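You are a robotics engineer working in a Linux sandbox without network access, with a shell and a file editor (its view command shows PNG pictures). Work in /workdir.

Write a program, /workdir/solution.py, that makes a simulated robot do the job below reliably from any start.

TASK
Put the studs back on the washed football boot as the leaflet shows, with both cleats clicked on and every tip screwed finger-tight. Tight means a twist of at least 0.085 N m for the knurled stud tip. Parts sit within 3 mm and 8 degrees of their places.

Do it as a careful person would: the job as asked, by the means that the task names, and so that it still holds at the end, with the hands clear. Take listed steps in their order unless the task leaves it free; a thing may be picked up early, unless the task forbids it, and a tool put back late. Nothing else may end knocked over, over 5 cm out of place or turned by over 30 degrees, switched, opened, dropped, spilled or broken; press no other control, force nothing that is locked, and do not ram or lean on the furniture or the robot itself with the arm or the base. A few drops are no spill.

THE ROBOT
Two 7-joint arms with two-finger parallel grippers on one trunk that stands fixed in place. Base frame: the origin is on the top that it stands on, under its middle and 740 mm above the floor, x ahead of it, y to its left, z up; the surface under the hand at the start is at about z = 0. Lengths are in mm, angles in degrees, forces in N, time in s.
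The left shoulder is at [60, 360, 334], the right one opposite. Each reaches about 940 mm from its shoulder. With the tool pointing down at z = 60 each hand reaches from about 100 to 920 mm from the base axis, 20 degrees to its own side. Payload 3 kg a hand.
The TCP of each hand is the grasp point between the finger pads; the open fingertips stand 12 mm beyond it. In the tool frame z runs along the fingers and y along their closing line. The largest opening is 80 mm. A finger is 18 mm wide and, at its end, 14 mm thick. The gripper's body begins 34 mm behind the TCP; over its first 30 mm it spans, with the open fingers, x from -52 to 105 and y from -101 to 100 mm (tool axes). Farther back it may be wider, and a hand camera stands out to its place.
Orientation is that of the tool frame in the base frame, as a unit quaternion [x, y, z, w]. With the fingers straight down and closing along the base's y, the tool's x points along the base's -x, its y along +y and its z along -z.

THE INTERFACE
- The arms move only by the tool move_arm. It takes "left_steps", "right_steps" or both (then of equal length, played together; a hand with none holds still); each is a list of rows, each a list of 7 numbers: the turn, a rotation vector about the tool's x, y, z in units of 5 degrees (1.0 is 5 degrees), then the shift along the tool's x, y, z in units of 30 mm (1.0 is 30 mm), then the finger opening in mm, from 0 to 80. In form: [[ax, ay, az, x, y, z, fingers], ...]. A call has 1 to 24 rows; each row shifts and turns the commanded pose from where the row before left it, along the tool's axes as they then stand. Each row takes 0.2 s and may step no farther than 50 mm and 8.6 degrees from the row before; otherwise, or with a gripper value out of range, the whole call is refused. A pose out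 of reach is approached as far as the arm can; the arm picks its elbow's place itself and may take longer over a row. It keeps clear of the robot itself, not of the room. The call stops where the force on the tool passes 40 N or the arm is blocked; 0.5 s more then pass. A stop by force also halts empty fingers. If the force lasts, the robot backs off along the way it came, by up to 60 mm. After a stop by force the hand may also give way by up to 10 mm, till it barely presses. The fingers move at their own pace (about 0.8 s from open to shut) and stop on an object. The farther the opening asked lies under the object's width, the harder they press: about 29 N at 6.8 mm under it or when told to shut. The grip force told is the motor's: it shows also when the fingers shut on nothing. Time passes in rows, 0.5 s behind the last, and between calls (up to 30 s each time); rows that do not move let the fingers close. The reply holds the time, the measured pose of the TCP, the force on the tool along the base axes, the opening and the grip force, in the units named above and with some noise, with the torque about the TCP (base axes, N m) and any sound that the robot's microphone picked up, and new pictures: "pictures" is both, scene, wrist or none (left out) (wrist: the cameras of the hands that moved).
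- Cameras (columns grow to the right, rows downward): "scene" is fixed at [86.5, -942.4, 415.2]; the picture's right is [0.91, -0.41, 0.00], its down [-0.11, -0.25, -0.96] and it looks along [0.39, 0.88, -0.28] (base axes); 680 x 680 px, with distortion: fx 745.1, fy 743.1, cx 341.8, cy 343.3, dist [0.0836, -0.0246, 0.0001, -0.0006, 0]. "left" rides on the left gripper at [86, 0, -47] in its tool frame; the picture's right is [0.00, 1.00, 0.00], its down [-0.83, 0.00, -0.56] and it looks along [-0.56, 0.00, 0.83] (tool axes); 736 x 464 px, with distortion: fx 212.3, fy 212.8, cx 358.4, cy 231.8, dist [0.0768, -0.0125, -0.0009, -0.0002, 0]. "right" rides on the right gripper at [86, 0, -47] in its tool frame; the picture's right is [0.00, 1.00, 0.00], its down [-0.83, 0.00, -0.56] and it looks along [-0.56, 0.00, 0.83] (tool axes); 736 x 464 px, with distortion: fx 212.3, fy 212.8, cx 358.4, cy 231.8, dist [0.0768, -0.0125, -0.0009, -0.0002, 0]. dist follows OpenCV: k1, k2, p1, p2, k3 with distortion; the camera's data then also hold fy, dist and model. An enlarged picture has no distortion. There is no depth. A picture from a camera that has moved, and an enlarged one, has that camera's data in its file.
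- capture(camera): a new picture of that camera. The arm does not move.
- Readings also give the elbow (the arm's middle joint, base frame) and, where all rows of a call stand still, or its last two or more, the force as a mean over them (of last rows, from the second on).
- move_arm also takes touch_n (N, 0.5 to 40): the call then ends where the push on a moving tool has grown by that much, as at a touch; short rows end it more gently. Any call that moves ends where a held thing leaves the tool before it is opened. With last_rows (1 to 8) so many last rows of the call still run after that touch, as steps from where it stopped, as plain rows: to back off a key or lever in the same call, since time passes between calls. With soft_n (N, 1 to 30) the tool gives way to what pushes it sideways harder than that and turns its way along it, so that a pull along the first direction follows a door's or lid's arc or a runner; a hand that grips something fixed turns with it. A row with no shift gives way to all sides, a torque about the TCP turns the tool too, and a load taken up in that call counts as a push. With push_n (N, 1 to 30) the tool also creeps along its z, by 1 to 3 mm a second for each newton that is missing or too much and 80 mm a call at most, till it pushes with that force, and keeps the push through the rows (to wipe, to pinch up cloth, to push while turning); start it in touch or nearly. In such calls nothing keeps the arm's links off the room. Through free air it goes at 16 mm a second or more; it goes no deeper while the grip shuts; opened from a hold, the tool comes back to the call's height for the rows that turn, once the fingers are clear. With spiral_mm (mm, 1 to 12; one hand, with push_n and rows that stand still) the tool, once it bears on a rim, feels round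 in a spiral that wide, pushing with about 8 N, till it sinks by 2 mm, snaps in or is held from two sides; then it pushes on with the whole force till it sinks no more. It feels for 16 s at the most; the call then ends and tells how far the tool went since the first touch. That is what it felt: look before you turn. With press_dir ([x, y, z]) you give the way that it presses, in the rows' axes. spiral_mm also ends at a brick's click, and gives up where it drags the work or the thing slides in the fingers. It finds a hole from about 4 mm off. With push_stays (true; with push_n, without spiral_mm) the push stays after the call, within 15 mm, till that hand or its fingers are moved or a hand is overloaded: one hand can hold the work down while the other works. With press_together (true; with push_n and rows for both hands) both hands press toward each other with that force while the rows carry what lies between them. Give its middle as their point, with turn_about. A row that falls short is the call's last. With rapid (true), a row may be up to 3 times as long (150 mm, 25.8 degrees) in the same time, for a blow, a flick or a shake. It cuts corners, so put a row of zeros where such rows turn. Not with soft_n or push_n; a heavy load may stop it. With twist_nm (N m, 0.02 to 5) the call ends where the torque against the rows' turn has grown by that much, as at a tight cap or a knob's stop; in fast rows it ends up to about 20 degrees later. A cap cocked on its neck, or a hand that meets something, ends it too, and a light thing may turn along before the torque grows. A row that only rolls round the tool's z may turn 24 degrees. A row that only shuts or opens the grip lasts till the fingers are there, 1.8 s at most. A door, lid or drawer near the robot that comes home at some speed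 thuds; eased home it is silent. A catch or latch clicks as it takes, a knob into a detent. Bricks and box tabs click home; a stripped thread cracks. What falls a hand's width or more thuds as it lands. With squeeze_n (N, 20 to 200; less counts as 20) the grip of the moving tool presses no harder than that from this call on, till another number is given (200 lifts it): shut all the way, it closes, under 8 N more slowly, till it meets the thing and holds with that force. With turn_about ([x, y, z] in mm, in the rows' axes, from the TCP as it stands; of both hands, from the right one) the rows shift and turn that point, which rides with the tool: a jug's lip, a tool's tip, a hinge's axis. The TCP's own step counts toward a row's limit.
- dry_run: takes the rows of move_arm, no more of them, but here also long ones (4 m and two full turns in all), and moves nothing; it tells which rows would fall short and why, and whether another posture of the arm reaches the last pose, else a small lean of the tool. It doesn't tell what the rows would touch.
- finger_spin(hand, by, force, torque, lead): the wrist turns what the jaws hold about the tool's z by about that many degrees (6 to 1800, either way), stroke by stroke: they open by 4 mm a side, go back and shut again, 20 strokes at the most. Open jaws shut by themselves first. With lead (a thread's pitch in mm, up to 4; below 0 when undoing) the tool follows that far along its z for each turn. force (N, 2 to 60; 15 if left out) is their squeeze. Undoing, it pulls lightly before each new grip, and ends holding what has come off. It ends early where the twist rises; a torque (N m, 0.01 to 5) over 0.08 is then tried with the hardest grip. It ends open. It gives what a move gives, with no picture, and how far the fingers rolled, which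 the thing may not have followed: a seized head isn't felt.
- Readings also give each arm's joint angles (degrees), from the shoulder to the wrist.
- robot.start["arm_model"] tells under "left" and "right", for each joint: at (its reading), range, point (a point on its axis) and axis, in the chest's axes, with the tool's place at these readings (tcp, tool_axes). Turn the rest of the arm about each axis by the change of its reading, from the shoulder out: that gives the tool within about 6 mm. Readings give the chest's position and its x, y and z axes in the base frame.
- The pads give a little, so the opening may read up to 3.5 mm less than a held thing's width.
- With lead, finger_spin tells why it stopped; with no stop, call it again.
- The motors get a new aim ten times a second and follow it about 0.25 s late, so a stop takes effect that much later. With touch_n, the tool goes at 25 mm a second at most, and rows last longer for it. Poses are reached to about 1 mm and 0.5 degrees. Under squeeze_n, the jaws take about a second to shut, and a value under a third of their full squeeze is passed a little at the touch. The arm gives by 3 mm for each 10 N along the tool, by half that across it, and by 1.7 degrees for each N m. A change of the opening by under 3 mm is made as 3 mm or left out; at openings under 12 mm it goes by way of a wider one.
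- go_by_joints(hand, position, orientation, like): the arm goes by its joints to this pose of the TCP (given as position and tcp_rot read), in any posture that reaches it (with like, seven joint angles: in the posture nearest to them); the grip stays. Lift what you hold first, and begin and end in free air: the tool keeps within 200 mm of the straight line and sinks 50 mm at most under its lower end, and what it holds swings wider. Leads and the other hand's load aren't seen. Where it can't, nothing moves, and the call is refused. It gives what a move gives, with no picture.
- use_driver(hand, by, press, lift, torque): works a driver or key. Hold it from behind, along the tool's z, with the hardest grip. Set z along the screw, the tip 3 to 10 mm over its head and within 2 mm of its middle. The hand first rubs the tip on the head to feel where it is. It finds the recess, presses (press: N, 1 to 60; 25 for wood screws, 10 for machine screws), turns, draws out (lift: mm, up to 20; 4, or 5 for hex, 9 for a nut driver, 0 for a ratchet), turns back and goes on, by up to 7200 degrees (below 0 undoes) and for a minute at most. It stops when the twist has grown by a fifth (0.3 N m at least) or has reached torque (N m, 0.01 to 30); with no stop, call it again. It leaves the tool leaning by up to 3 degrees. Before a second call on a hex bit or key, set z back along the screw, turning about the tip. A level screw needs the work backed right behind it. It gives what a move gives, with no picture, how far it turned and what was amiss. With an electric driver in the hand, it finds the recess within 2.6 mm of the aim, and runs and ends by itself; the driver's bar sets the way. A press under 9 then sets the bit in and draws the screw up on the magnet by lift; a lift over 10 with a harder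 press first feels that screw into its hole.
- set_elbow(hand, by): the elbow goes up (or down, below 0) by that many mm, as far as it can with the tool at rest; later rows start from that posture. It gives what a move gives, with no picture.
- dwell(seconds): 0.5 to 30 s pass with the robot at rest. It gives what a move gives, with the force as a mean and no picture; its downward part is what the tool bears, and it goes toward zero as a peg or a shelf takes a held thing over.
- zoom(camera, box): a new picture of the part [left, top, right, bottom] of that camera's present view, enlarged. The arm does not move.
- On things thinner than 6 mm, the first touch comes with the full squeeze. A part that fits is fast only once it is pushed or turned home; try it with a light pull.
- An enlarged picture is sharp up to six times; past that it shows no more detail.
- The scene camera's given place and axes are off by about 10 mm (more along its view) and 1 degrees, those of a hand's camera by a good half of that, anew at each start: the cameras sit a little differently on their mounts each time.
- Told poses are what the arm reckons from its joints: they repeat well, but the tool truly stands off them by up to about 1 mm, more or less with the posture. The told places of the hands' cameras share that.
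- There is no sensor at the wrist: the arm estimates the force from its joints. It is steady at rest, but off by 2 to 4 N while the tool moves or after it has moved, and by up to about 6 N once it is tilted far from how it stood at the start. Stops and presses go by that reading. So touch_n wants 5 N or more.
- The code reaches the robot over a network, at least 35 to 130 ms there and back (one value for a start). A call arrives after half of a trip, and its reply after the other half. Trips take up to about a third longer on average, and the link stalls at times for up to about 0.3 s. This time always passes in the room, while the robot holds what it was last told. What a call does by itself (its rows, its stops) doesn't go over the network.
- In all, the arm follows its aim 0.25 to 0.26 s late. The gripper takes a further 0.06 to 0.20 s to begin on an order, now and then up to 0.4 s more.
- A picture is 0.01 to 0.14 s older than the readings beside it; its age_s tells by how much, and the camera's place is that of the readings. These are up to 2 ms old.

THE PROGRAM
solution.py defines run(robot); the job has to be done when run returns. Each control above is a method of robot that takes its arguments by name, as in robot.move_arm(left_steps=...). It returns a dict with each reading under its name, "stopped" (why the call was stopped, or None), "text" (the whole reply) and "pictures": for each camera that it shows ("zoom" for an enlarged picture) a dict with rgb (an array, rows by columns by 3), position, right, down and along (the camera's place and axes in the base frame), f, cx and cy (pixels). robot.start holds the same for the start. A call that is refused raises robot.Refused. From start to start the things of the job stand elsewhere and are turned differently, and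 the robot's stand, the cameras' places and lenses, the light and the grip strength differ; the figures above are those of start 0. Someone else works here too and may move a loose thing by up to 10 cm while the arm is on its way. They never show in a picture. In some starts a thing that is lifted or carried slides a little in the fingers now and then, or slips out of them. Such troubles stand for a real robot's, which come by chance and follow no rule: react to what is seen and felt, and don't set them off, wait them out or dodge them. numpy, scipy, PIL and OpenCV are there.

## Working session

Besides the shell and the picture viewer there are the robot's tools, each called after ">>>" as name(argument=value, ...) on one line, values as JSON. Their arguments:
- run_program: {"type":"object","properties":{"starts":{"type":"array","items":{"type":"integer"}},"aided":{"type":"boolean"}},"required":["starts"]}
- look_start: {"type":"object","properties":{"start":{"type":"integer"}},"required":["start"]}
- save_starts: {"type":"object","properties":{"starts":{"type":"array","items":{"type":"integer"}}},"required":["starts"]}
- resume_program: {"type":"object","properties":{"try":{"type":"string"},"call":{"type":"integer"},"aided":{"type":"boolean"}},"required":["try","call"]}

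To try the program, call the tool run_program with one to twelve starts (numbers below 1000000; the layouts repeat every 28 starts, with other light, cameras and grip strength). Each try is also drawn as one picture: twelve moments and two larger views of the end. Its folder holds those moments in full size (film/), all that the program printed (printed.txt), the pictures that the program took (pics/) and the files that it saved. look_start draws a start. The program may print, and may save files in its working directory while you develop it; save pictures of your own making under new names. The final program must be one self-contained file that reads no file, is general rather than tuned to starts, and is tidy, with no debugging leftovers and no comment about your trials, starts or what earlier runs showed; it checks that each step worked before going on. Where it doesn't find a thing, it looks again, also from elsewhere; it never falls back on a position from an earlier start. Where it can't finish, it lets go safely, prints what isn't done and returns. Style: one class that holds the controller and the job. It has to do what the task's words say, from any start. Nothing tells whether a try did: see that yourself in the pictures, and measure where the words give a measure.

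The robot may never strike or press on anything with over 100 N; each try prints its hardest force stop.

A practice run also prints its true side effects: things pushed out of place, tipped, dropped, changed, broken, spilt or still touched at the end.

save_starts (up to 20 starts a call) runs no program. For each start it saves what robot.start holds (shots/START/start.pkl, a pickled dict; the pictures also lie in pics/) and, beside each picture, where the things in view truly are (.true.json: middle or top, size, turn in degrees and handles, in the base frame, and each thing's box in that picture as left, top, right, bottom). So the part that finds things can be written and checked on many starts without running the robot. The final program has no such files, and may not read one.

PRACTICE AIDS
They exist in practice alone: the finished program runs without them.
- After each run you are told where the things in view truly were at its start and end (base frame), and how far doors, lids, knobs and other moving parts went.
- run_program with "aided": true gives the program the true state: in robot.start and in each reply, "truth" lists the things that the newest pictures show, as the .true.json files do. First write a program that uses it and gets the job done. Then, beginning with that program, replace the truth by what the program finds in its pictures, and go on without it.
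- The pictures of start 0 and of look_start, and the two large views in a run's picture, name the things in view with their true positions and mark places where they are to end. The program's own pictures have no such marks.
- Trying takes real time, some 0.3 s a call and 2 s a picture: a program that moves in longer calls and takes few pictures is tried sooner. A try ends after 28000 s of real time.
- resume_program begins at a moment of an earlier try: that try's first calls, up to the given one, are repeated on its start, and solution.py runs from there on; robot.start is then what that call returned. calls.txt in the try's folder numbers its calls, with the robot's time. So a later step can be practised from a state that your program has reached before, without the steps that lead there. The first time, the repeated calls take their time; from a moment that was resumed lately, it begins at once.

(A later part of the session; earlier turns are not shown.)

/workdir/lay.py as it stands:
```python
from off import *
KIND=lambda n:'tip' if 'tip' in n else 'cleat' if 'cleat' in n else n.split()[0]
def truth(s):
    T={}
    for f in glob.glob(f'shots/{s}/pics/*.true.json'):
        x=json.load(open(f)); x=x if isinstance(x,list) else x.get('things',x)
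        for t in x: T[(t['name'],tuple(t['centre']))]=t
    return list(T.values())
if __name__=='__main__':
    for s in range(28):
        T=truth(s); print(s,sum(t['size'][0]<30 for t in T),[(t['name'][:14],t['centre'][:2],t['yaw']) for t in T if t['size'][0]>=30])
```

```bash
cd /workdir && sed -n 1170,1550p job.py
```

```text
        cramped = []
        for group in groups:
            ways = [self.grip_way(part, grip) for grip in group]
            plans = sorted(filter(None, (self.best_plan(hand, ways) for hand in self.sole)), key=lambda plan: plan["cost"])
            yield from (plan for plan in plans if plan["cost"] < ROOMY)
            cramped += [plan for plan in plans if plan["cost"] >= ROOMY]
        if tilts is TILTS:
            dice, seeds = np.random.default_rng(0), {}
            for _, grip in sorted((self.polished(part, grip, 1, dice) for group in groups for grip in group), key=lambda o: o[0]):
                seeds.setdefault((grip[0] // 24, grip[1] // 16), grip)
            for seed in list(seeds.values())[:16]:
                grip = self.polished(part, seed, 150, dice)[1]
                ways = [self.grip_way(part, grip, veer) for veer in VEERS]
                cramped += filter(None, (self.best_plan(hand, ways) for hand in self.sole))
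            yield from sorted(cramped, key=lambda plan: plan["cost"])

    def straight_grip(self, part, hands):
        """The best plan to grip an upright part from straight above with room to spare, or None."""
        ways = [self.grip_way(part, (yaw, 0, 0, 0, 0)) for yaw in range(0, 360, 12)] * (self.tilt_of(part) == 0)
        ways = [way for way in ways if way and way["cost"] < ROOMY]
        plan = min(filter(None, (self.best_plan(hand, ways) for hand in hands)), key=lambda plan: plan["cost"], default=None)
        return plan if plan and plan["cost"] < ROOMY + 1 else None

    def free_spots(self, spare):
        """Places with room to set a part down: on the table, the roomiest first, and then on the block."""
        spots = self.level_grid([400, self.boot[1], 5], (240, 480), 40).reshape(-1, 3)
        room = np.minimum.reduce([self.room_distance(spots + 90 * UP) - 25, self.room_distance(spots),
                                  1.5 * self.low_distance(spots, spare), self.base_room(spots) - 50])
        stretch = np.max([np.linalg.norm((spots - self.shoulder[hand])[:, :2], axis=1) for hand in HANDS], axis=0)
        order = np.argsort(stretch / 5 - np.minimum(room, 110))
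        spots = list(spots[order][room[order] > 50][::2][:24])
        if "block" in self.boards:
            rim = np.array([[x, y, 45] for x in (-64, -25, 25, 64) for y in (-38, 0, 38) if abs(x) == 64 or y])
            spots += [spot for spot in self.placed(rim, self.boards["block"])
                      if all(np.linalg.norm((spot - part["at"])[:2]) > 30 for part in self.loose)]
        return spots

    def releases(self, hand, held, tilts, spare, every=False):
        """Plans to set a held part down with the tool at these tilts: the best one for each spot, or every one."""
        for tilt, spot in itertools.product(tilts, self.free_spots(spare)):
            ways = []
            for yaw in range(0, 360, 20):
                axes = self.attitude(yaw, tilt)
                part = self.resting(held["kind"], spot, axes @ held["axis"])
                place = part["at"] - axes @ held["at"]
                place[2] = max(place[2], self.ground(spot) + self.pad_depth(axes, 0) + 0.6)
                way = self.way_in(place, axes, SHAPES[held["kind"]]["width"] + 8, spare)
                rests = min(SHAPES[held["kind"]]["tilts"], key=lambda tilt: abs(tilt - self.tilt_of(part)))
                axis = self.turn(2, np.degrees(np.arctan2(*part["axis"][1::-1]))) @ self.turn(1, rests) @ UP
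                ways.append(way and {**way, "part": {**self.resting(held["kind"], spot, axis), "merit": 2.0}})
                if place[2] + (self.shell @ axes[2]).min() < 2.5:
                    break
            plans = (self.best_plan(hand, group) for group in (np.c_[ways] if every else [ways]))
            yield from (plan for plan in plans if plan and plan["cost"] < 6)

    def plan_standing(self, hand, held, hands, spare):
        """A plan to stand a held part up where one of the hands can grip it from straight above, or None."""
        lean = self.lean_of(held)
        key = hand, held["kind"], round(lean), round(held["at"][0]), tuple(hands)
        if key not in self.memo and -52 < lean < 62:
            slacks = (0, 3, 6) if held["kind"] == "tip" else (0, 9, 18)
            plans = self.releases(hand, held, [lean - np.sign(lean) * slack for slack in slacks[:1 + 2 * (abs(lean) > 28)]], spare)
            self.memo[key] = next((plan for plan in plans if self.straight_grip(plan["part"], hands)), None)
        return self.memo.get(key)

    def plan_lying(self, hand, held, spare):
        """A plan to lay a held part down where a slanted grip can stand it up next, or None."""
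        lean = self.lean_of(held)
        tilt = np.clip(lean - np.copysign(90, lean), -28, 44)
        for plan in itertools.islice(self.releases(hand, held, [tilt], spare, every=True), 80):
            if self.tilt_of(plan["part"]) > 90 or any(
                    self.plan_standing(grip["hand"], grip["held"], HANDS, spare)
                    for grip in self.grips(plan["part"], (47, 44, -30))):
                return plan
        return None

    def plan_fetch(self, parts, hands):
        """The plan for a straight grip on one of the parts, else for a grip that leads to one, else None."""
        self.memo = {}
        for part in parts:
            plan = self.straight_grip(part, hands)
            if plan:
                return plan
        for part, standing in itertools.product(parts, (True, False)):
            for plan in self.grips(part):
                if (self.plan_standing(plan["hand"], plan["held"], HANDS if self.tilt_of(part) else hands, part["at"])
                        if standing else self.plan_lying(plan["hand"], plan["held"], part["at"])):
                    return plan
                if standing and self.tilt_of(part) > 150:
                    break
        return None

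    def choose(self, kind, hands):
        """The plan for the next grip on a part of this kind; it looks further afield if none is listed."""
        for lookouts in [[], *LOOKOUTS]:
            if len(lookouts):
                self.survey(self.boot[:2] + lookouts)
            plan = self.plan_fetch([part for part in self.loose if part["kind"] == kind], hands)
            if plan:
                return plan
        raise Trouble(f"no {NAMES[kind]} is to be found within reach")

    def pick(self, plan):
        """Grips a part after a close look. Tells the plan as it went, or None if the look showed something else."""
        hand, listed = plan["hand"], plan["part"]
        self.fingers(hand, plan["opening"])
        self.enter(plan)
        part = self.examine(hand, listed)
        if part and part["kind"] == listed["kind"] and part["axis"] @ listed["axis"] > 0.96:
            swing = np.angle(complex(*part["axis"][:2]) * complex(*listed["axis"][:2]).conjugate(), deg=True)
            turns = [swing] if self.tilt_of(part) % 180 else (0, -2, 2, -4, 4)
            plan = self.best_plan(hand, [self.grip_way(part, plan["grip"] + [turn, 0, 0, 0, 0], plan["veer"]) for turn in turns])
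        else:
            plan = None
        if plan is None:
            self.leave(hand)
            if part is None:
                self.blanks.append(listed)
                self.survey([listed["at"]])
            return None
        self.inside[hand] = plan
        self.settle(hand, plan["places"][1], plan["axes"])
        self.feel_down(hand, plan["places"][0][2])
        if self.pose(hand)[0][2] > plan["places"][0][2] + 1.5:
            raise Trouble(f"the fingers met something beside the {NAMES[part['kind']]}")
        if abs(self.fingers(hand, 0) - SHAPES[part["kind"]]["width"] - 0.3) > 1.8:
            self.fingers(hand, plan["opening"])
            raise Trouble(f"the fingers missed the {NAMES[part['kind']]}")
        self.loose = [known for known in self.loose if known is not part]
        held = self.in_tool(part, *self.pose(hand))
        self.held[hand] = {**held, "at": held["at"] * [1, 0, 1]}
        self.leave(hand)
        return plan

    def check_grip(self, hand):
        """Looks at the part in the fingers and notes how it sits there."""
        place, axes = self.pose(hand)
        part = self.in_room(self.held[hand], place, axes)
        jaws = place, axes, self.state[f"{hand}_width"]
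        picture = self.cut_out(self.zoom(hand, part["at"], 14), part["at"], 18, 9)
        guesses = [{**part, "axis": Rotation.from_rotvec(swing * axes[:, 1], degrees=True).apply(part["axis"])}
                   for swing in (0, -10, 10, -20, 20, -35, 35)]
        guesses = self.search(picture, guesses, 6, jaws, axes[:, :2].T * [[1], [0.15]])
        part = max((self.refine(picture, guess, (axes * [3, 0.6, 0.3]).T, axes[:, 1], jaws) for guess in guesses[:3]),
                   key=lambda fitted: fitted["fit"])
        self.held[hand] = self.in_tool(part, place, axes)
        return self.held[hand]

    def put_aside(self, hand, hands):
        """Sets the held part down where it can be gripped better."""
        held = self.check_grip(hand)
        self.memo = {}
        plan = (self.plan_standing(hand, held, hands, None) or self.plan_standing(hand, held, HANDS, None)
                or self.plan_lying(hand, held, None) or next(self.releases(hand, held, [0], None), None))
        if plan is None:
            raise Trouble(f"there is no room to set the {NAMES[held['kind']]} down")
        self.enter(plan)
        self.glide(hand, plan["places"][1], plan["axes"])
        self.feel_down(hand, plan["places"][0][2] - 1.5)
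        self.held[hand] = None
        self.fingers(hand, plan["opening"])
        self.loose.insert(0, plan["part"])
        self.leave(hand)

    def fetch(self, kind, hands):
        """Gets a part of this kind upright into one of the hands, and tells which."""
        for _ in range(12):
            plan = self.pick(self.choose(kind, hands))
            if plan and not plan["grip"][1:].any() and plan["hand"] in hands:
                return plan["hand"]
            if plan:
                self.put_aside(plan["hand"], hands)
        raise Trouble(f"no {NAMES[kind]} could be gripped upright")

    # ------------------------------------------------------------------ the work on the sole

    def plan_seat(self, hand, kind, seat):
        """The plan to come straight down on a seat with room to roll the wrist, for a tip by a long stroke, or None."""
        places = self.on_sole(hand, seat) + np.outer([12, 20, 30, 42, 58, 72], UP)
        inward = self.unit(self.placed(np.array([0, -20, 0]), self.boot) - places[0] * [1, 1, 0])
        rolls = np.arange(-10, 241, 10) if kind == "tip" else np.arange(-30, 31, 15)
        low, high = self.limits[hand][6]
        idle = self.parked(self.other(hand), places[0])
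        plans = []
        for yaw in range(0, 360, 15):
            plan = self.reach(hand, {"places": places, "axes": self.attitude(yaw), "room": places[:, 2] - 190, "cost": 0})
            if plan is None:
                continue
            rolled = plan["inmost"] + np.outer(rolls, np.eye(7)[6] * MIRROR[hand])
            _, _, tcp, axes = self.links(hand, rolled)
            free = ((self.arm_clearance(hand, rolled, idle) > 5) & (self.hand_clearance(tcp + 25 * UP, axes[6], 24) > 1)
                    & (rolled[:, 6] > low + 15) & (rolled[:, 6] < high - 15))
            stroke = np.r_[-99, rolls][np.argmin(np.r_[free, False])]
            if stroke >= (60 if kind == "tip" else 30):
                awkward = (240 - stroke) / 40 if kind == "tip" else -0.5 * inward @ plan["axes"][:, 0]
                plans.append({**plan, "stroke": stroke - 10, "cost": plan["cost"] + awkward})
        return min(plans, key=lambda plan: plan["cost"], default=None)

    def sight_seat(self, hand, seat):
        """Finds the boot anew by the open bushes nearest to a seat, and tells where the seat is."""
        bushes = sorted((bush for bush in BUSHES if self.done.get(tuple(bush)) != "tip"),
                        key=lambda bush: np.linalg.norm(bush - seat))
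        bushes = np.array(bushes[:1 if (bushes[0] == seat).all() else 4])
        picture = self.zoom(hand, self.on_sole(hand, bushes), 20)
        rings = [(bush, *self.bush_ring(picture, self.on_sole(hand, bush), 9, tuple(bush) in self.done)) for bush in bushes]
        pairs = np.array([(self.on_sole(hand, bush), ring) for bush, ring, quality in rings if quality > 0.5])
        if len(pairs) < (len(bushes) + 1) // 2:
            raise Trouble("the bushes are not where they were")
        expected, seen = (pairs @ [1, 1j, 0]).T
        spin = np.exp(1j * np.angle(np.vdot(expected - expected.mean(), seen) + 1))
        for sole in [self.boot, *self.sole.values()]:
            middle = (complex(*sole[:2]) - expected.mean()) * spin + seen.mean()
            sole[:3] = middle.real, middle.imag, sole[2] + np.angle(spin, deg=True)
        return self.on_sole(hand, seat)

    def sunk(self, hand, seat):
        """How far the held part's foot is under the top of its seat."""
        foot = self.underside(self.in_room(self.held[hand], *self.pose(hand))) - self.sole[hand][3]
        return seat[2] + RIM * (self.held[hand]["kind"] != "cleat") - foot

    def offer(self, hand, seat):
        """Lowers the held part onto its seat till it touches."""
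        plan, kind = self.inside[hand], self.held[hand]["kind"]
        held = self.check_grip(hand)
        sight = held["at"] - self.lens[hand]["position"]
        in_groove = held["at"] - sight * held["at"][0] / sight[0]
        if (held["fit"] < 0.35 or abs(held["at"][0]) > 3 or abs(self.lean_of(held)) > 7
                or abs(self.state[f"{hand}_width"] - SHAPES[kind]["width"]) > 0.9):
            raise Trouble(f"the {NAMES[kind]} has shifted in the fingers")
        self.held[hand] = {**held, "at": in_groove, "axis": -UP}
        place = self.sight_seat(hand, seat) - plan["axes"] @ in_groove
        place[2] = self.pose(hand)[0][2] + self.sunk(hand, seat)
        self.settle(hand, place + (6 if kind == "tip" else 4) * UP, plan["axes"])
        self.feel_down(hand, place[2] - 10)

    def press(self, hand, force, rolls=(0,) * 6):
        """Pushes along the tool with a steady force while it rolls by these steps."""
        rows = [[0, 0, roll / 5, 0, 0, 0, self.opening[hand]] for roll in rolls]
        self.call("move_arm", **{f"{hand}_steps": rows}, push_n=force)

    def wriggle(self, hand, seat, depth):
        """Twists the held part to and fro under a light push till it has slid so deep onto its seat."""
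        for _ in range(4):
            if self.sunk(hand, seat) < depth:
                self.press(hand, 8, (13, 13, -13, -13, -13, -13, 13, 13))
        if self.sunk(hand, seat) < depth:
            raise Trouble(f"the {NAMES[self.held[hand]['kind']]} does not go onto its seat")

    def let_go(self, hand):
        """Opens the fingers around a part on the sole."""
        self.ease(hand)
        held, self.held[hand] = self.held[hand], None
        self.fingers(hand, SHAPES[held["kind"]]["width"] + 7)

    def click_on(self, hand, seat):
        """Puts the held cleat on its peg and presses, harder each time, till it snaps."""
        self.snapped = False
        self.offer(hand, seat)
        self.wriggle(hand, seat, 1.8)
        for force in (10, 14, 18, 22, 26, 30, 30):
            if not self.snapped:
                self.press(hand, force)
        if not self.snapped:
            raise Trouble("the cleat does not snap on")
        self.let_go(hand)
        return True

    def slip_on(self, hand, seat):
        """Slips the held collar over its bush."""
        self.offer(hand, seat)
        self.wriggle(hand, seat, 2.8)
        self.let_go(hand)
        return True

    def roll(self, hand, angle, lead=0.0):
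        """Rolls the tool about its own axis while it follows a thread of this pitch."""
        count = int(abs(angle) / 23) + 1
        row = [0, 0, angle / count / 5, 0, 0, lead * angle / count / 360 / 30, self.opening[hand]]
        self.call("move_arm", **{f"{hand}_steps": [row] * count})

    def screw_in(self, hand, seat):
        """Starts the held tip in its bush, runs it most of the way down in long strokes, and tightens it."""
        plan = self.inside[hand]
        self.offer(hand, seat)
        self.wriggle(hand, seat, -1.6)
        self.glide(hand, self.pose(hand)[0] - UP)
        strokes = int(np.ceil(900 / plan["stroke"]))
        for stroke in range(1, strokes + 1):
            self.roll(hand, 900 / strokes, PITCH)
            level = self.on_sole(hand, seat)[2] + RIM + 19.3 - PITCH * 2.5 * stroke / strokes
            place = np.r_[self.pose(hand)[0][:2], level]
            self.held[hand] = None
            self.fingers(hand, 19)
            self.roll(hand, -900 / strokes)
            self.settle(hand, place, plan["axes"])
            if stroke < strokes and abs(self.fingers(hand, 0) - SHAPES["tip"]["width"]) > 2:
                self.fingers(hand, 19)
                return False
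        return self.tighten(hand)

    def tighten(self, hand):
        """Turns the tip between the fingers on till the wrist feels the twist, and tells whether it did."""
        self.opening[hand] = 21.0
        for twist in (TWISTS[0], TWISTS[0], TWISTS[1]):
            reply = self.call("finger_spin", hand=hand, by=400, force=60, torque=twist, lead=PITCH)
            if "rose to the torque" in (reply["stopped"] or ""):
                return True
        return False

    def excess(self, hand, kind, seat):
        """Feels with shut fingertips how far the top of what is on a seat stands above where it should."""
        level = self.on_sole(hand, seat)[2] + TOPS[kind] + FINGERTIP
        self.glide(hand, np.r_[self.pose(hand)[0][:2], level + 9])
        self.fingers(hand, 0)
        self.feel_down(hand, level - 4)
        return self.pose(hand)[0][2] - level

    def mount_part(self, kind, seat):
        """Puts one part on its seat and checks that it is home."""
        hands = [hand for hand in self.sole if self.plan_seat(hand, kind, seat)]
        if not hands:
            raise Trouble(f"no hand reaches the seat of the {NAMES[kind]}")
        hand = self.fetch(kind, hands)
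        self.enter(self.plan_seat(hand, kind, seat))
        fast = {"cleat": self.click_on, "tip": self.screw_in}.get(kind, self.slip_on)(hand, seat)
        excess = self.excess(hand, kind, seat)
        self.leave(hand)
        if not fast or abs(excess) > 1.3:
            raise Trouble(f"the {NAMES[kind]} is not home")
        self.done[tuple(seat)], self.underway = kind, None

    def recover(self):
        """Gets both hands out and empty after a step that did not work, and looks for what fell."""
        self.failed += filter(None, [self.underway])
        for hand in HANDS:
            self.leave(hand)
            if self.held[hand]:
                self.put_aside(hand, HANDS)
        while self.lost:
            self.survey([self.lost.pop()])

    def persist(self, step, *arguments):
        """Does a step, and tries again from free air when it does not work."""
        for tries_left in range(5, -1, -1):
            try:
                self.recover()
                return step(*arguments)
            except (Trouble, self.robot.Refused) as trouble:
                if not tries_left:
                    raise Trouble(trouble) from None
                print(f"Trying again: {trouble}")

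    def withdraw(self):
        """Takes both arms clear of the work."""
        for hand in HANDS:
            self.park(hand, np.array([700, 0, 0]))

    def run(self):
        """Does the whole job and tells what is left undone."""
        steps = list(STEPS)
        try:
            for hand in HANDS:
                self.persist(self.get_bearings, hand)
            self.persist(self.survey, self.boot[:2] + LOOKOUTS[0])
            while steps:
                self.persist(self.mount_part, *steps[0])
                steps.pop(0)
        except Trouble as trouble:
            print(f"Giving up: {trouble}")
        try:
            self.persist(self.withdraw)
        except Trouble as trouble:
            print(f"The arms stay where they are: {trouble}")
        print("Not fitted: " + ", ".join(NAMES[kind] for kind, _ in steps) if steps else "All studs are on the boot.")


def run(robot):
    BootJob(robot).run()
```

```bash
cd /workdir && cat dbg.py mk.sh mock.py; cat off.py; (nohup python mock.py > /tmp/mock_all.txt 2>&1 &)
```

```text
# ---- development only ----
import pickle, time, traceback, functools
np.set_printoptions(suppress=True, precision=1, linewidth=200)
def short(v):
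        if 'door' in v: return f"<{v['hand'][0]} {np.round(v.get('grip', [])).astype(int)} c{v['cost']:.1f} {short(v['part']) if 'part' in v else ''}>"
        if 'kind' in v: return f"({v['kind']} {v['at']} {np.round(v['axis'], 2).tolist() if abs(v['axis'][2]) < .9995 else ''} {v.get('fit', v.get('merit', 0)):.2f})"
        if 'clock' in v: return str(v['stopped'])
        return str({k: short(x) for k, x in v.items()})
    if isinstance(v, (float, np.floating)): return f'{v:.1f}'
    if isinstance(v, (list, tuple)): return ' '.join(map(short, v))
    return str(v)
LOG = open('log.txt', 'w', buffering=1)
class Dev(BootJob):
    depth = 0
    def log(self, *a): print(f"{self.state['clock']:.0f}", ' ' * self.depth, *a, file=LOG)
    def call(self, control, **kw):
        j7 = self.joints(kw['hand'])[6] if 'hand' in kw else 0
        r = super().call(control, **kw); self.ncall = getattr(self, 'ncall', 0) + 1
        heard = [l for l in r['text'].split('\n') if l.startswith('heard')]
        if heard or r['stopped'] and 'as much as was asked' not in r['stopped'] or control == 'finger_spin' or 'spiral_mm' in kw:
            self.log('!', control, heard, str(r['stopped'])[:110], *([r.get('fingers rolled'), r.get('strokes'), j7, r[kw['hand'] + '_joint angles'][6]] if control == 'finger_spin' else []))
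        return r
    def photograph(self, hand, box=None):
        p = super().photograph(hand, box); self.last = p; return p
    def true_near(self, hand, at):
        if 'truth' not in self.robot.start: return ''
        T = [t for t in self.robot.capture(camera=hand)['truth'] if t['size'][0] < 30]
        if not T: return 'T none'
        t = min(T, key=lambda t: np.linalg.norm(np.array(t['centre']) - at))
        return f"T {t['name'][:5]}{np.array(t['centre']) - at}/{t['tilt']}"
    def tiles(self, spot):
        r = super().tiles(spot)
        if r and 'truth' in self.robot.start:
            self.T = getattr(self, 'T', {})
            for t in self.robot.start['truth'] + self.robot.capture(camera=r[0]['hand'])['truth']: self.T[t['name'], tuple(t['centre'])] = t
        return r
    def choose(self, kind, hands):
        if not self.done and not hasattr(self, 'first'):
            self.first = 1; pickle.dump({**self.snapshot(), 'truth': list(getattr(self, 'T', {}).values())}, open('s00.pkl', 'wb'))
        return super().choose(kind, hands)
    def keep(self, name, **kw):
        self.nkeep = getattr(self, 'nkeep', 0) + 1
        pickle.dump({**self.last, 'rgb': self.last['rgb'].astype('f2'), **kw}, open(f'k{self.nkeep:03d}_{name}.pkl', 'wb'))
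    def snapshot(self):
        return {k: getattr(self, k) for k in ('opening', 'mount', 'lens', 'tint', 'sole', 'boot', 'leaflet', 'boards', 'loose', 'done', 'held', 'inside', 'blanks', 'lost', 'failed')}
def traced(name, extra=None):
    def method(self, *a, **kw):
        self.depth += 1; t0 = time.process_time()
        try: r = getattr(BootJob, name)(self, *a, **kw)
        except Exception as e:
            self.depth -= 1; self.log(name, 'RAISED', repr(e)[:150], hs(self, a, 0) if a and isinstance(a[0], str) and a[0] in HANDS else ''); raise
        self.depth -= 1; dt = time.process_time() - t0
        self.log(name, short([x for x in a if not isinstance(x, dict)])[:60], '->', short(r), extra(self, a, r) if extra else '', f'cpu{dt:.0f}' if dt > 5 else '')
        return r
    setattr(Dev, name, method)
def hs(j, a, r):
    h = a[0]; return f"p{np.array(j.state[h + '_position'])} F{np.array(j.state[h + '_ft_force'])} w{j.state[h + '_width']} g{j.state[h + '_grasp_force']}"
def kept(name):
    def f(j, a, r):
        j.keep(name, result=r, args=a, mount=j.mount, pose=j.pose(a[0]), width=j.state[a[0] + '_width'], boards=j.boards, sole=j.sole); return f"k{j.nkeep} w{j.state[a[0] + '_width']} " + (
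            j.true_near(a[0], (r or a[1])['at']) if name == 'examine' else j.true_near(a[0], j.in_room(r, *j.pose(a[0]))['at']) if name == 'check_grip' else '')
    return f
traced('get_bearings', lambda j, a, r: f"mount{np.round(j.mount[a[0]], 2).tolist()} sole{j.sole[a[0]]} leaf{j.leaflet}")
traced('survey', lambda j, a, r: f"{short(j.boards)} " + ' '.join(f"{p['kind'][0]}{p['at'][:2].round().astype(int)}{p['merit']:.1f}" for p in j.loose))
for n in ('plan_fetch', 'excess'): traced(n)
traced('put_aside', lambda j, a, r: short(j.underway) + j.true_near(a[0], j.underway['part']['at']))
for n in ('examine', 'check_grip', 'sight_seat'): traced(n, kept(n))
for n in ('offer', 'wriggle', 'click_on', 'screw_in'): traced(n, lambda j, a, r: hs(j, a, r) + (f' sunk{j.sunk(*a[:2]):.1f}' if j.held[a[0]] else ''))
def quiet(name):
    def method(self, *a, **kw):
        try: return getattr(BootJob, name)(self, *a, **kw)
        except Exception as e:
            h = a[0]['hand'] if isinstance(a[0], dict) else a[0]
            self.log(name, 'RAISED', repr(e)[:150], hs(self, [h], 0), self.joints(h)); raise
    setattr(Dev, name, method)
for n in ('pick', 'travel', 'leave'): quiet(n)
def snap(j, a, r):
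    pickle.dump(j.snapshot(), open(f"s{sum(1 + (k == 'tip') for k in j.done.values()):02d}.pkl", 'wb')); return f"DONE boot{j.boot}"
traced('mount_part', snap)
def resumed(robot, run, start, snap):
    class Fake: pass
    f = Fake(); f.start = pickle.load(open(f'/workdir/shots/{start}/start.pkl', 'rb')) if start < 28 else pickle.load(open(f'/workdir/runs/{run}_start{start}/start.pkl', 'rb'))
    j = Dev(f); j.robot = robot; j.state = robot.start
    for k, v in pickle.load(open(f'/workdir/runs/{run}_start{start}/s{snap:02d}.pkl', 'rb')).items():
        if k != 'truth': setattr(j, k, v)
    j.first = 1
    return j
def run(robot):
    pickle.dump(robot.start, open('start.pkl', 'wb'))
    j = Dev(robot)
    try: j.run()
    except Exception: traceback.print_exc(limit=-3)
    print('clock', j.state['clock'], 'done', sum(1 + (k == 'tip') for k in j.done.values()))
#!/bin/bash
cat job.py dbg.py $1 > solution.py
import sys,os
os.environ['OMP_NUM_THREADS']=os.environ['OPENBLAS_NUM_THREADS']='1'
from off import *
from lay import KIND
DB=L('db.pkl')
class Mock(BootJob):
    def __init__(s,n,verbose=False):
        r=R(); r.start=L(f'shots/{n}/start.pkl'); super().__init__(r); d=DB[n]; s.verbose=verbose
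        s.state=dict(r.start); s.boot=d['boot'].copy(); s.leaflet=d['leaflet']; s.boards=dict(d['boards']); s.sole={h:np.r_[s.boot,0] for h in HANDS}
        s.world=[]; s.notes=[]; s.picks=0; s.legs=0
        for t in d['parts']:
            tilt=min((0,51,90,135,180),key=lambda a:abs(a-t['tilt'])); h=HEAD.get((n,tilt),t['yaw'])
            p=s.resting(KIND(t['name']),np.array(t['centre']),s.turn(2,h)@s.turn(1,tilt)@UP)
            s.world.append({**p,'merit':1.5})
        s.survey([]); s.grip=dict.fromkeys(HANDS)
        for h in HANDS: s.setq(h,PARKED.copy())
    def setq(s,h,q):
        _,_,tcp,axes=s.links(h,q); s.state.update({f'{h}_joint angles':q.copy(),f'{h}_position':tcp[0],f'{h}_tcp_rot':Rotation.from_matrix(axes[6][0]).as_quat()})
    def get_bearings(s,h): pass
    def survey(s,spots):
        s.loose=[{**s.resting(p['kind'],p['at'],UP),'merit':1.5} for p in s.world]
    def call(s,control,**kw):
        s.state['stopped']=None; s.state['text']=''
        if control=='go_by_joints': s.setq(kw['hand'],np.array(kw['like'])); s.legs+=1
        elif control=='finger_spin': s.state['stopped']='rose to the torque'
        elif control=='move_arm':
            h=[h for h in HANDS if f'{h}_steps' in kw][0]; p,a=s.pose(h); poses=[]
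            for row in kw[f'{h}_steps']:
                p=p+a@row[3:6]*30; a=a@Rotation.from_rotvec(np.array(row[:3])*5,degrees=True).as_matrix(); poses.append((p,a))
            if all(not any(r[:2]) and not any(r[3:5]) and r[2] for r in kw[f'{h}_steps']):
                q=s.joints(h); q[6]+=MIRROR[h][6]*5*sum(r[2] for r in kw[f'{h}_steps']); s.setq(h,q)
            else:
                c=s.follow(h,s.joints(h),poses)
                if len(c)<=len(poses):
                    o=s.postures(h,p,a,0)
                    if not len(o): raise RuntimeError('unreachable')
                    q=o[np.linalg.norm(o-s.joints(h),axis=1).argmin()]
                    if abs(q-s.joints(h)).max()>45: s.notes.append(f'jump{abs(q-s.joints(h)).max():.0f}')
                    s.setq(h,q)
                else: s.setq(h,c[-1])
            if row[6]==0 and s.grip[h] is None:
                near=[w for w in s.world if np.linalg.norm(w['at']-p)<20]
                if near: s.world=[w for w in s.world if w is not near[0]]; s.grip[h]=s.in_tool(near[0],p,a); s.picks+=1
            if row[6]>0 and s.grip[h] is not None:
                w=s.in_room(s.grip[h],p,a); s.grip[h]=None
                if w['at'][2]<100:
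                    rests=min(SHAPES[w['kind']]['tilts'],key=lambda t:abs(t-s.tilt_of(w)))
                    s.world.append(s.resting(w['kind'],w['at'],s.turn(2,np.degrees(np.arctan2(*w['axis'][1::-1])))@s.turn(1,rests)@UP))
            s.state[f'{h}_width']=row[6] or (SHAPES[s.grip[h]['kind']]['width'] if s.grip[h] else 12.6)
        return s.state
    def examine(s,h,part):
        s.loose=[k for k in s.loose if k is not part]
        w=[w for w in s.world if np.linalg.norm(w['at']-part['at'])<12]
        if w: s.loose.append({**w[0],'merit':2.}); return s.loose[-1]
    def check_grip(s,h): s.held[h]={**s.grip[h],'fit':.6}; return s.held[h]
    def sight_seat(s,h,seat): return s.on_sole(h,seat)
    def wriggle(s,*a): pass
    def press(s,*a): s.snapped=True
    def excess(s,*a): return 0
    def pick(s,plan):
        p=plan['part']
        if plan['grip'][1:].any(): s.notes.append(f"{p['kind'][0]}{(p['at']-s.boot)[:2].round().astype(int)}{'/%d'%s.tilt_of(p) if s.tilt_of(p) else ''}:{plan['hand'][0]}{plan['grip'][1]:.0f}{'b%d'%plan['grip'][2] if plan['grip'][2] else ''}{'c%.0f'%plan['cost'] if plan['cost']>ROOMY else ''}")
        return super().pick(plan)
    def choose(s,kind,hands):
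        plan=s.plan_fetch([p for p in s.loose if p['kind']==kind],hands)
        if not plan: raise RuntimeError(f'NOPLAN {kind} {hands} '+' '.join(f"{(p['at']-s.boot)[:2].round()}/{s.tilt_of(p)}" for p in s.loose if p['kind']==kind))
        return plan
    def route(s,h,goal):
        t=time.process_time(); r=super().route(h,goal); t=time.process_time()-t
        if t>3 or len(r)>3: s.notes.append(f'R{len(r)}/{t:.0f}s')
        return r
    def screw_in(s,h,seat):
        if s.inside[h]['stroke']<200: s.notes.append(f"stroke{s.inside[h]['stroke']}")
        return super().screw_in(h,seat)
HEAD={(8,90):-172,(20,90):-87,(24,90):176,(11,90):102,(5,90):173,(26,90):77,(20,135):65}
def test(n):
    j=Mock(n); t=time.process_time(); bad=[]
    import signal,traceback
    def alarm(sig,fr): raise RuntimeError('NOPLAN TIMEOUT '+'>'.join(f.name for f in traceback.extract_stack(fr) if f.filename.endswith('job.py')))
    signal.signal(signal.SIGALRM,alarm); signal.alarm(int(os.environ.get('LIM',150)))
    for kind,seat in STEPS:
        try: j.persist(j.mount_part,kind,seat)
        except Exception as e:
            bad.append(f'{kind}{seat[:2]}: {e}')
            if 'NOPLAN' in str(e) and kind=='tip': break
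            for h in HANDS: j.held[h]=j.grip[h]=j.inside[h]=None; j.setq(h,PARKED)
    signal.alarm(0)
    return f"{n} cpu{time.process_time()-t:.0f} picks{j.picks} "+' '.join(j.notes)+(' BAD '+' | '.join(bad) if bad else '')
if __name__=='__main__':
    from multiprocessing import Pool
    with Pool(2) as p:
        for r in p.imap_unordered(test,[int(a) for a in sys.argv[1:]] or range(28)): print(r,flush=True)
import pickle, cv2, numpy as np, importlib, glob, time
from job import *
np.set_printoptions(suppress=True, precision=2, linewidth=160)
L=lambda f:pickle.load(open(f,'rb'))
class R: Refused=KeyboardInterrupt
def mkjob(s=0):
    r=R(); r.start=L(f'/workdir/shots/{s}/start.pkl'); return BootJob(r)
def draw(pic,pix,col=(0,255,255),im=None,gain=1.5):
    if im is None: im=np.clip(pic['rgb'][...,::-1]*gain,0,255).astype('uint8').copy()
    for p in pix: cv2.circle(im,tuple(np.round(p*4).astype(int)),4,col,-1,cv2.LINE_AA,2)
    return im
def crop(im,c,h=150,size=300):
    M=np.array([[size/2/h,0,size/2-c[0]*size/2/h],[0,size/2/h,size/2-c[1]*size/2/h]]); return cv2.warpAffine(im,M,(size,size))
def sheet(ims,cols,f='v/a.png'):
    ims=list(ims)
    while len(ims)%cols: ims.append(np.zeros_like(ims[0]))
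    cv2.imwrite(f,np.vstack([np.hstack(ims[i:i+cols]) for i in range(0,len(ims),cols)]))
import json, os
def loadpic(f,hand):
    d=json.load(open(f.replace('.png','.json'))); d={k:(np.array(v) if isinstance(v,list) else v) for k,v in d.items()}
    d['rgb']=cv2.imread(f)[...,::-1].astype('f4'); d['hand']=hand; return d
def load22(s,run='022'):
    d=L(f'/workdir/runs/{run}_start{s}/survey.pkl'); r=R(); r.start=d['start']; j=BootJob(r)
    for k in ('boot','leaflet','sole','mount','tint','boards'): setattr(j,k,d[k])
    for p in d['tiles']+[c[1] for c in d['close']]: p['rgb']=p['rgb'].astype('f4')
    return j,d
```

```bash
cd /workdir && grep -h -c slipped runs/033_*/log.txt runs/026_*/log.txt; grep -H "RAISED\|thud" runs/033_*/log.txt runs/026_*/log.txt | grep -v "mount_part\|held up" | cut -c1-220 | head -40; echo; sed -n 1,200p runs/033_start28/log.txt | grep -A9 -m3 "plan_fetch.*(tip" | cut -c1-200 | head -50; cat /tmp/mock_all.txt
```

```text
0
0
2
0
0
1
0
0
0
runs/033_start39/log.txt:290   offer RAISED Trouble('the orange collar has shifted in the fingers') p[267.2  42.9 207.8] F[-1.2  1.4 -0.9] w16.3 g44.3
runs/033_start39/log.txt:297   travel RAISED Trouble('the orange collar slipped out of the fingers') p[475.6  -5.9 264.8] F[-2.1  0.8 -1.9] w0.0 g34.2 [  32.7    4.6    7.6  123.1    0.5   53.5 -138.9]
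runs/033_start39/log.txt:297  put_aside RAISED Trouble('the orange collar slipped out of the fingers') p[475.6  -5.9 264.8] F[-2.1  0.8 -1.9] w0.0 g34.2
runs/033_start46/log.txt:207   pick RAISED Trouble('the fingers met something beside the orange collar') p[184.9 246.1  22.9] F[0.6 0.4 1.6] w24.1 g0.1 [ 76.5  40.4   1.8 109.7  -2.5  30.  -24. ]
runs/033_start48/log.txt:191   pick RAISED Trouble('the fingers met something beside the cleat') p[224.3 365.5  30. ] F[-2.5  1.1 -1.1] w21.0 g0.0 [ -23.1   30.6   48.5  168.   102.   -29.7 -124.2]
runs/033_start48/log.txt:228   pick RAISED Trouble('the fingers met something beside the cleat') p[227.8 363.1  34.6] F[ 1.4 -0.5  0.3] w21.2 g0.0 [ 45.5  63.   37.2  82.8 -31.3  36.8 -40.9]
runs/033_start48/log.txt:264   pick RAISED Trouble('the fingers met something beside the cleat') p[228.8 361.8  24.1] F[-4.4  2.  -0.6] w21.0 g0.1 [ -4.1  26.2  33.  165.4 110.1 -21.5  47.4]
runs/033_start48/log.txt:463   pick RAISED Trouble('the fingers met something beside the tip') p[ 261.4 -363.    29.2] F[-3.7  1.7  2. ] w21.0 g0.4 [  52.    66.9   34.5   67.9  -38.9   56.3 -183.2]
runs/033_start48/log.txt:1421   put_aside RAISED Trouble('the right hand met something') p[481.  120.   28.7] F[ 1.  -1.4  0.7] w12.4 g43.1
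runs/033_start50/log.txt:151   click_on RAISED Trouble('the cleat does not snap on') p[291.  -75.7 156.1] F[-11.1  -6.7  29.9] w12.6 g37.7
runs/033_start50/log.txt:864    wriggle RAISED Trouble('the tip does not go onto its seat') p[320.3 -56.  167.3] F[-1.  -0.5  9.5] w12.5 g38.2
runs/033_start50/log.txt:864   screw_in RAISED Trouble('the tip does not go onto its seat') p[320.3 -56.  167.3] F[-1.  -0.5  9.5] w12.5 g38.2
runs/033_start50/log.txt:866  leave RAISED Trouble('the tip slipped out of the fingers') p[320.6 -53.5 217.9] F[ 1.3 -3.   0.5] w0.0 g30.0 [ 49.6  -0.7   8.2 138.    0.3  42.4  57.8]
runs/033_start50/log.txt:892     sight_seat RAISED Trouble('the bushes are not where they were') p[320.3 -55.  204.3] F[-1.8 -2.   0.9] w12.7 g37.9
runs/033_start50/log.txt:892    offer RAISED Trouble('the bushes are not where they were') p[320.3 -55.  204.3] F[-1.8 -2.   0.9] w12.7 g37.9
runs/033_start50/log.txt:892   screw_in RAISED Trouble('the bushes are not where they were') p[320.3 -55.  204.3] F[-1.8 -2.   0.9] w12.7 g37.9
runs/033_start50/log.txt:925     sight_seat RAISED Trouble('the bushes are not where they were') p[320.6 -54.4 203.5] F[-0.5  0.   0.6] w12.7 g37.7
runs/033_start50/log.txt:925    offer RAISED Trouble('the bushes are not where they were') p[320.6 -54.4 203.5] F[-0.5  0.   0.6] w12.7 g37.7
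runs/033_start50/log.txt:925   screw_in RAISED Trouble('the bushes are not where they were') p[320.6 -54.4 203.5] F[-0.5  0.   0.6] w12.7 g37.7
runs/033_start50/log.txt:956     sight_seat RAISED Trouble('the bushes are not where they were') p[320.9 -54.6 203.5] F[ 0.3 -1.4 -0.8] w12.3 g37.9
runs/033_start50/log.txt:956    offer RAISED Trouble('the bushes are not where they were') p[320.9 -54.6 203.5] F[ 0.3 -1.4 -0.8] w12.3 g37.9
runs/033_start50/log.txt:956   screw_in RAISED Trouble('the bushes are not where they were') p[320.9 -54.6 203.5] F[ 0.3 -1.4 -0.8] w12.3 g37.9
runs/033_start50/log.txt:986     sight_seat RAISED Trouble('the bushes are not where they were') p[319.7 -54.5 204.4] F[-0.5 -0.8 -0.3] w12.7 g37.3
runs/033_start50/log.txt:986    offer RAISED Trouble('the bushes are not where they were') p[319.7 -54.5 204.4] F[-0.5 -0.8 -0.3] w12.7 g37.3
runs/033_start50/log.txt:986   screw_in RAISED Trouble('the bushes are not where they were') p[319.7 -54.5 204.4] F[-0.5 -0.8 -0.3] w12.7 g37.3
runs/026_start10/log.txt:923   put_aside RAISED Trouble('no free way for the right arm')
runs/026_start10/log.txt:923   put_aside RAISED Trouble('no free way for the right arm')
runs/026_start10/log.txt:923  recover RAISED Trouble('no free way for the right arm')
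runs/026_start11/log.txt:117   offer RAISED Trouble('the cleat has shifted in the fingers')
runs/026_start11/log.txt:168   press RAISED Refused('31 is not a number from 1 to 30')

269   plan_fetch (tip [ 294.5 -284.5    8. ]  1.51) (tip [ 251.6 -392.1    8. -> <l [312   0   0   0   0] c0.5 (tip [ 294.5 -284.5    8. ]  1.51)>  
282   examine left -> None k13 w20.9 T knurl[ -6.5 -54.5   0. ]/180 
287   survey [ 294.5 -284.5    8. ] -> None {'peg board': '[253.8 220.3  92. ]', 'block': '[ 379.3 -273.1   75.8]'} w[278 248]1.7 w[230 196]1.7 w[277 297]1.7 w[232 146]1.7 t[ 252 -392]1.5 t[365  63]1.
287   plan_fetch (tip [ 251.6 -392.1    8. ]  1.46) (tip [365.  63.   8.]  1. -> <l [192   0   0   0   0] c0.2 (tip [ 288.6 -340.     8. ]  1.28)>  
299   examine left -> (tip [ 288.8 -339.4    8. ]  2.00) k14 w20.9 T knurl[-0.8  0.4  0. ]/180 
301   plan_fetch (tip [ 251.6 -392.1    8. ]  1.46) (tip [365.  63.   8.]  1. -> <r [192   0   0   0   0] c0.3 (tip [439.3 -39.2   8. ]  1.17)>  
314   examine right -> (tip [442.8 -39.6   8. ]  2.00) k15 w20.9 T knurl[-0.8 -0.4  0. ]/0 
326     check_grip right -> (tip [ 0.1  0.8 10.5]  0.65) k16 w13.0 T knurl[-1.4 -0.7  0.5]/0 
326     sight_seat right [-21.  91. 150.] -> [271.7  42.7 149.9] k17 w13.0  
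331    offer right [-21.  91. 150.] -> None p[271.4  43.7 169.3] F[0.5 0.6 0.1] w13.0 g23.1 sunk0.3 
331    wriggle right [-21.  91. 150.] -1.6 -> None p[271.4  43.7 169.3] F[0.5 0.6 0.1] w13.0 g23.1 sunk0.3 
389    ! finger_spin [] None 400.0 3 -158.4 62.1
415    ! finger_spin [] the twist at the wrist rose to the torque asked for 154.0 3 62.1 -22.3
415   screw_in right [-21.  91. 150.] -> True p[272.2  40.9 168.7] F[ 0.8  1.4 -0.6] w21.6 g0.0 
419   excess right tip [-21.  91. 150.] -> 0.3  
```

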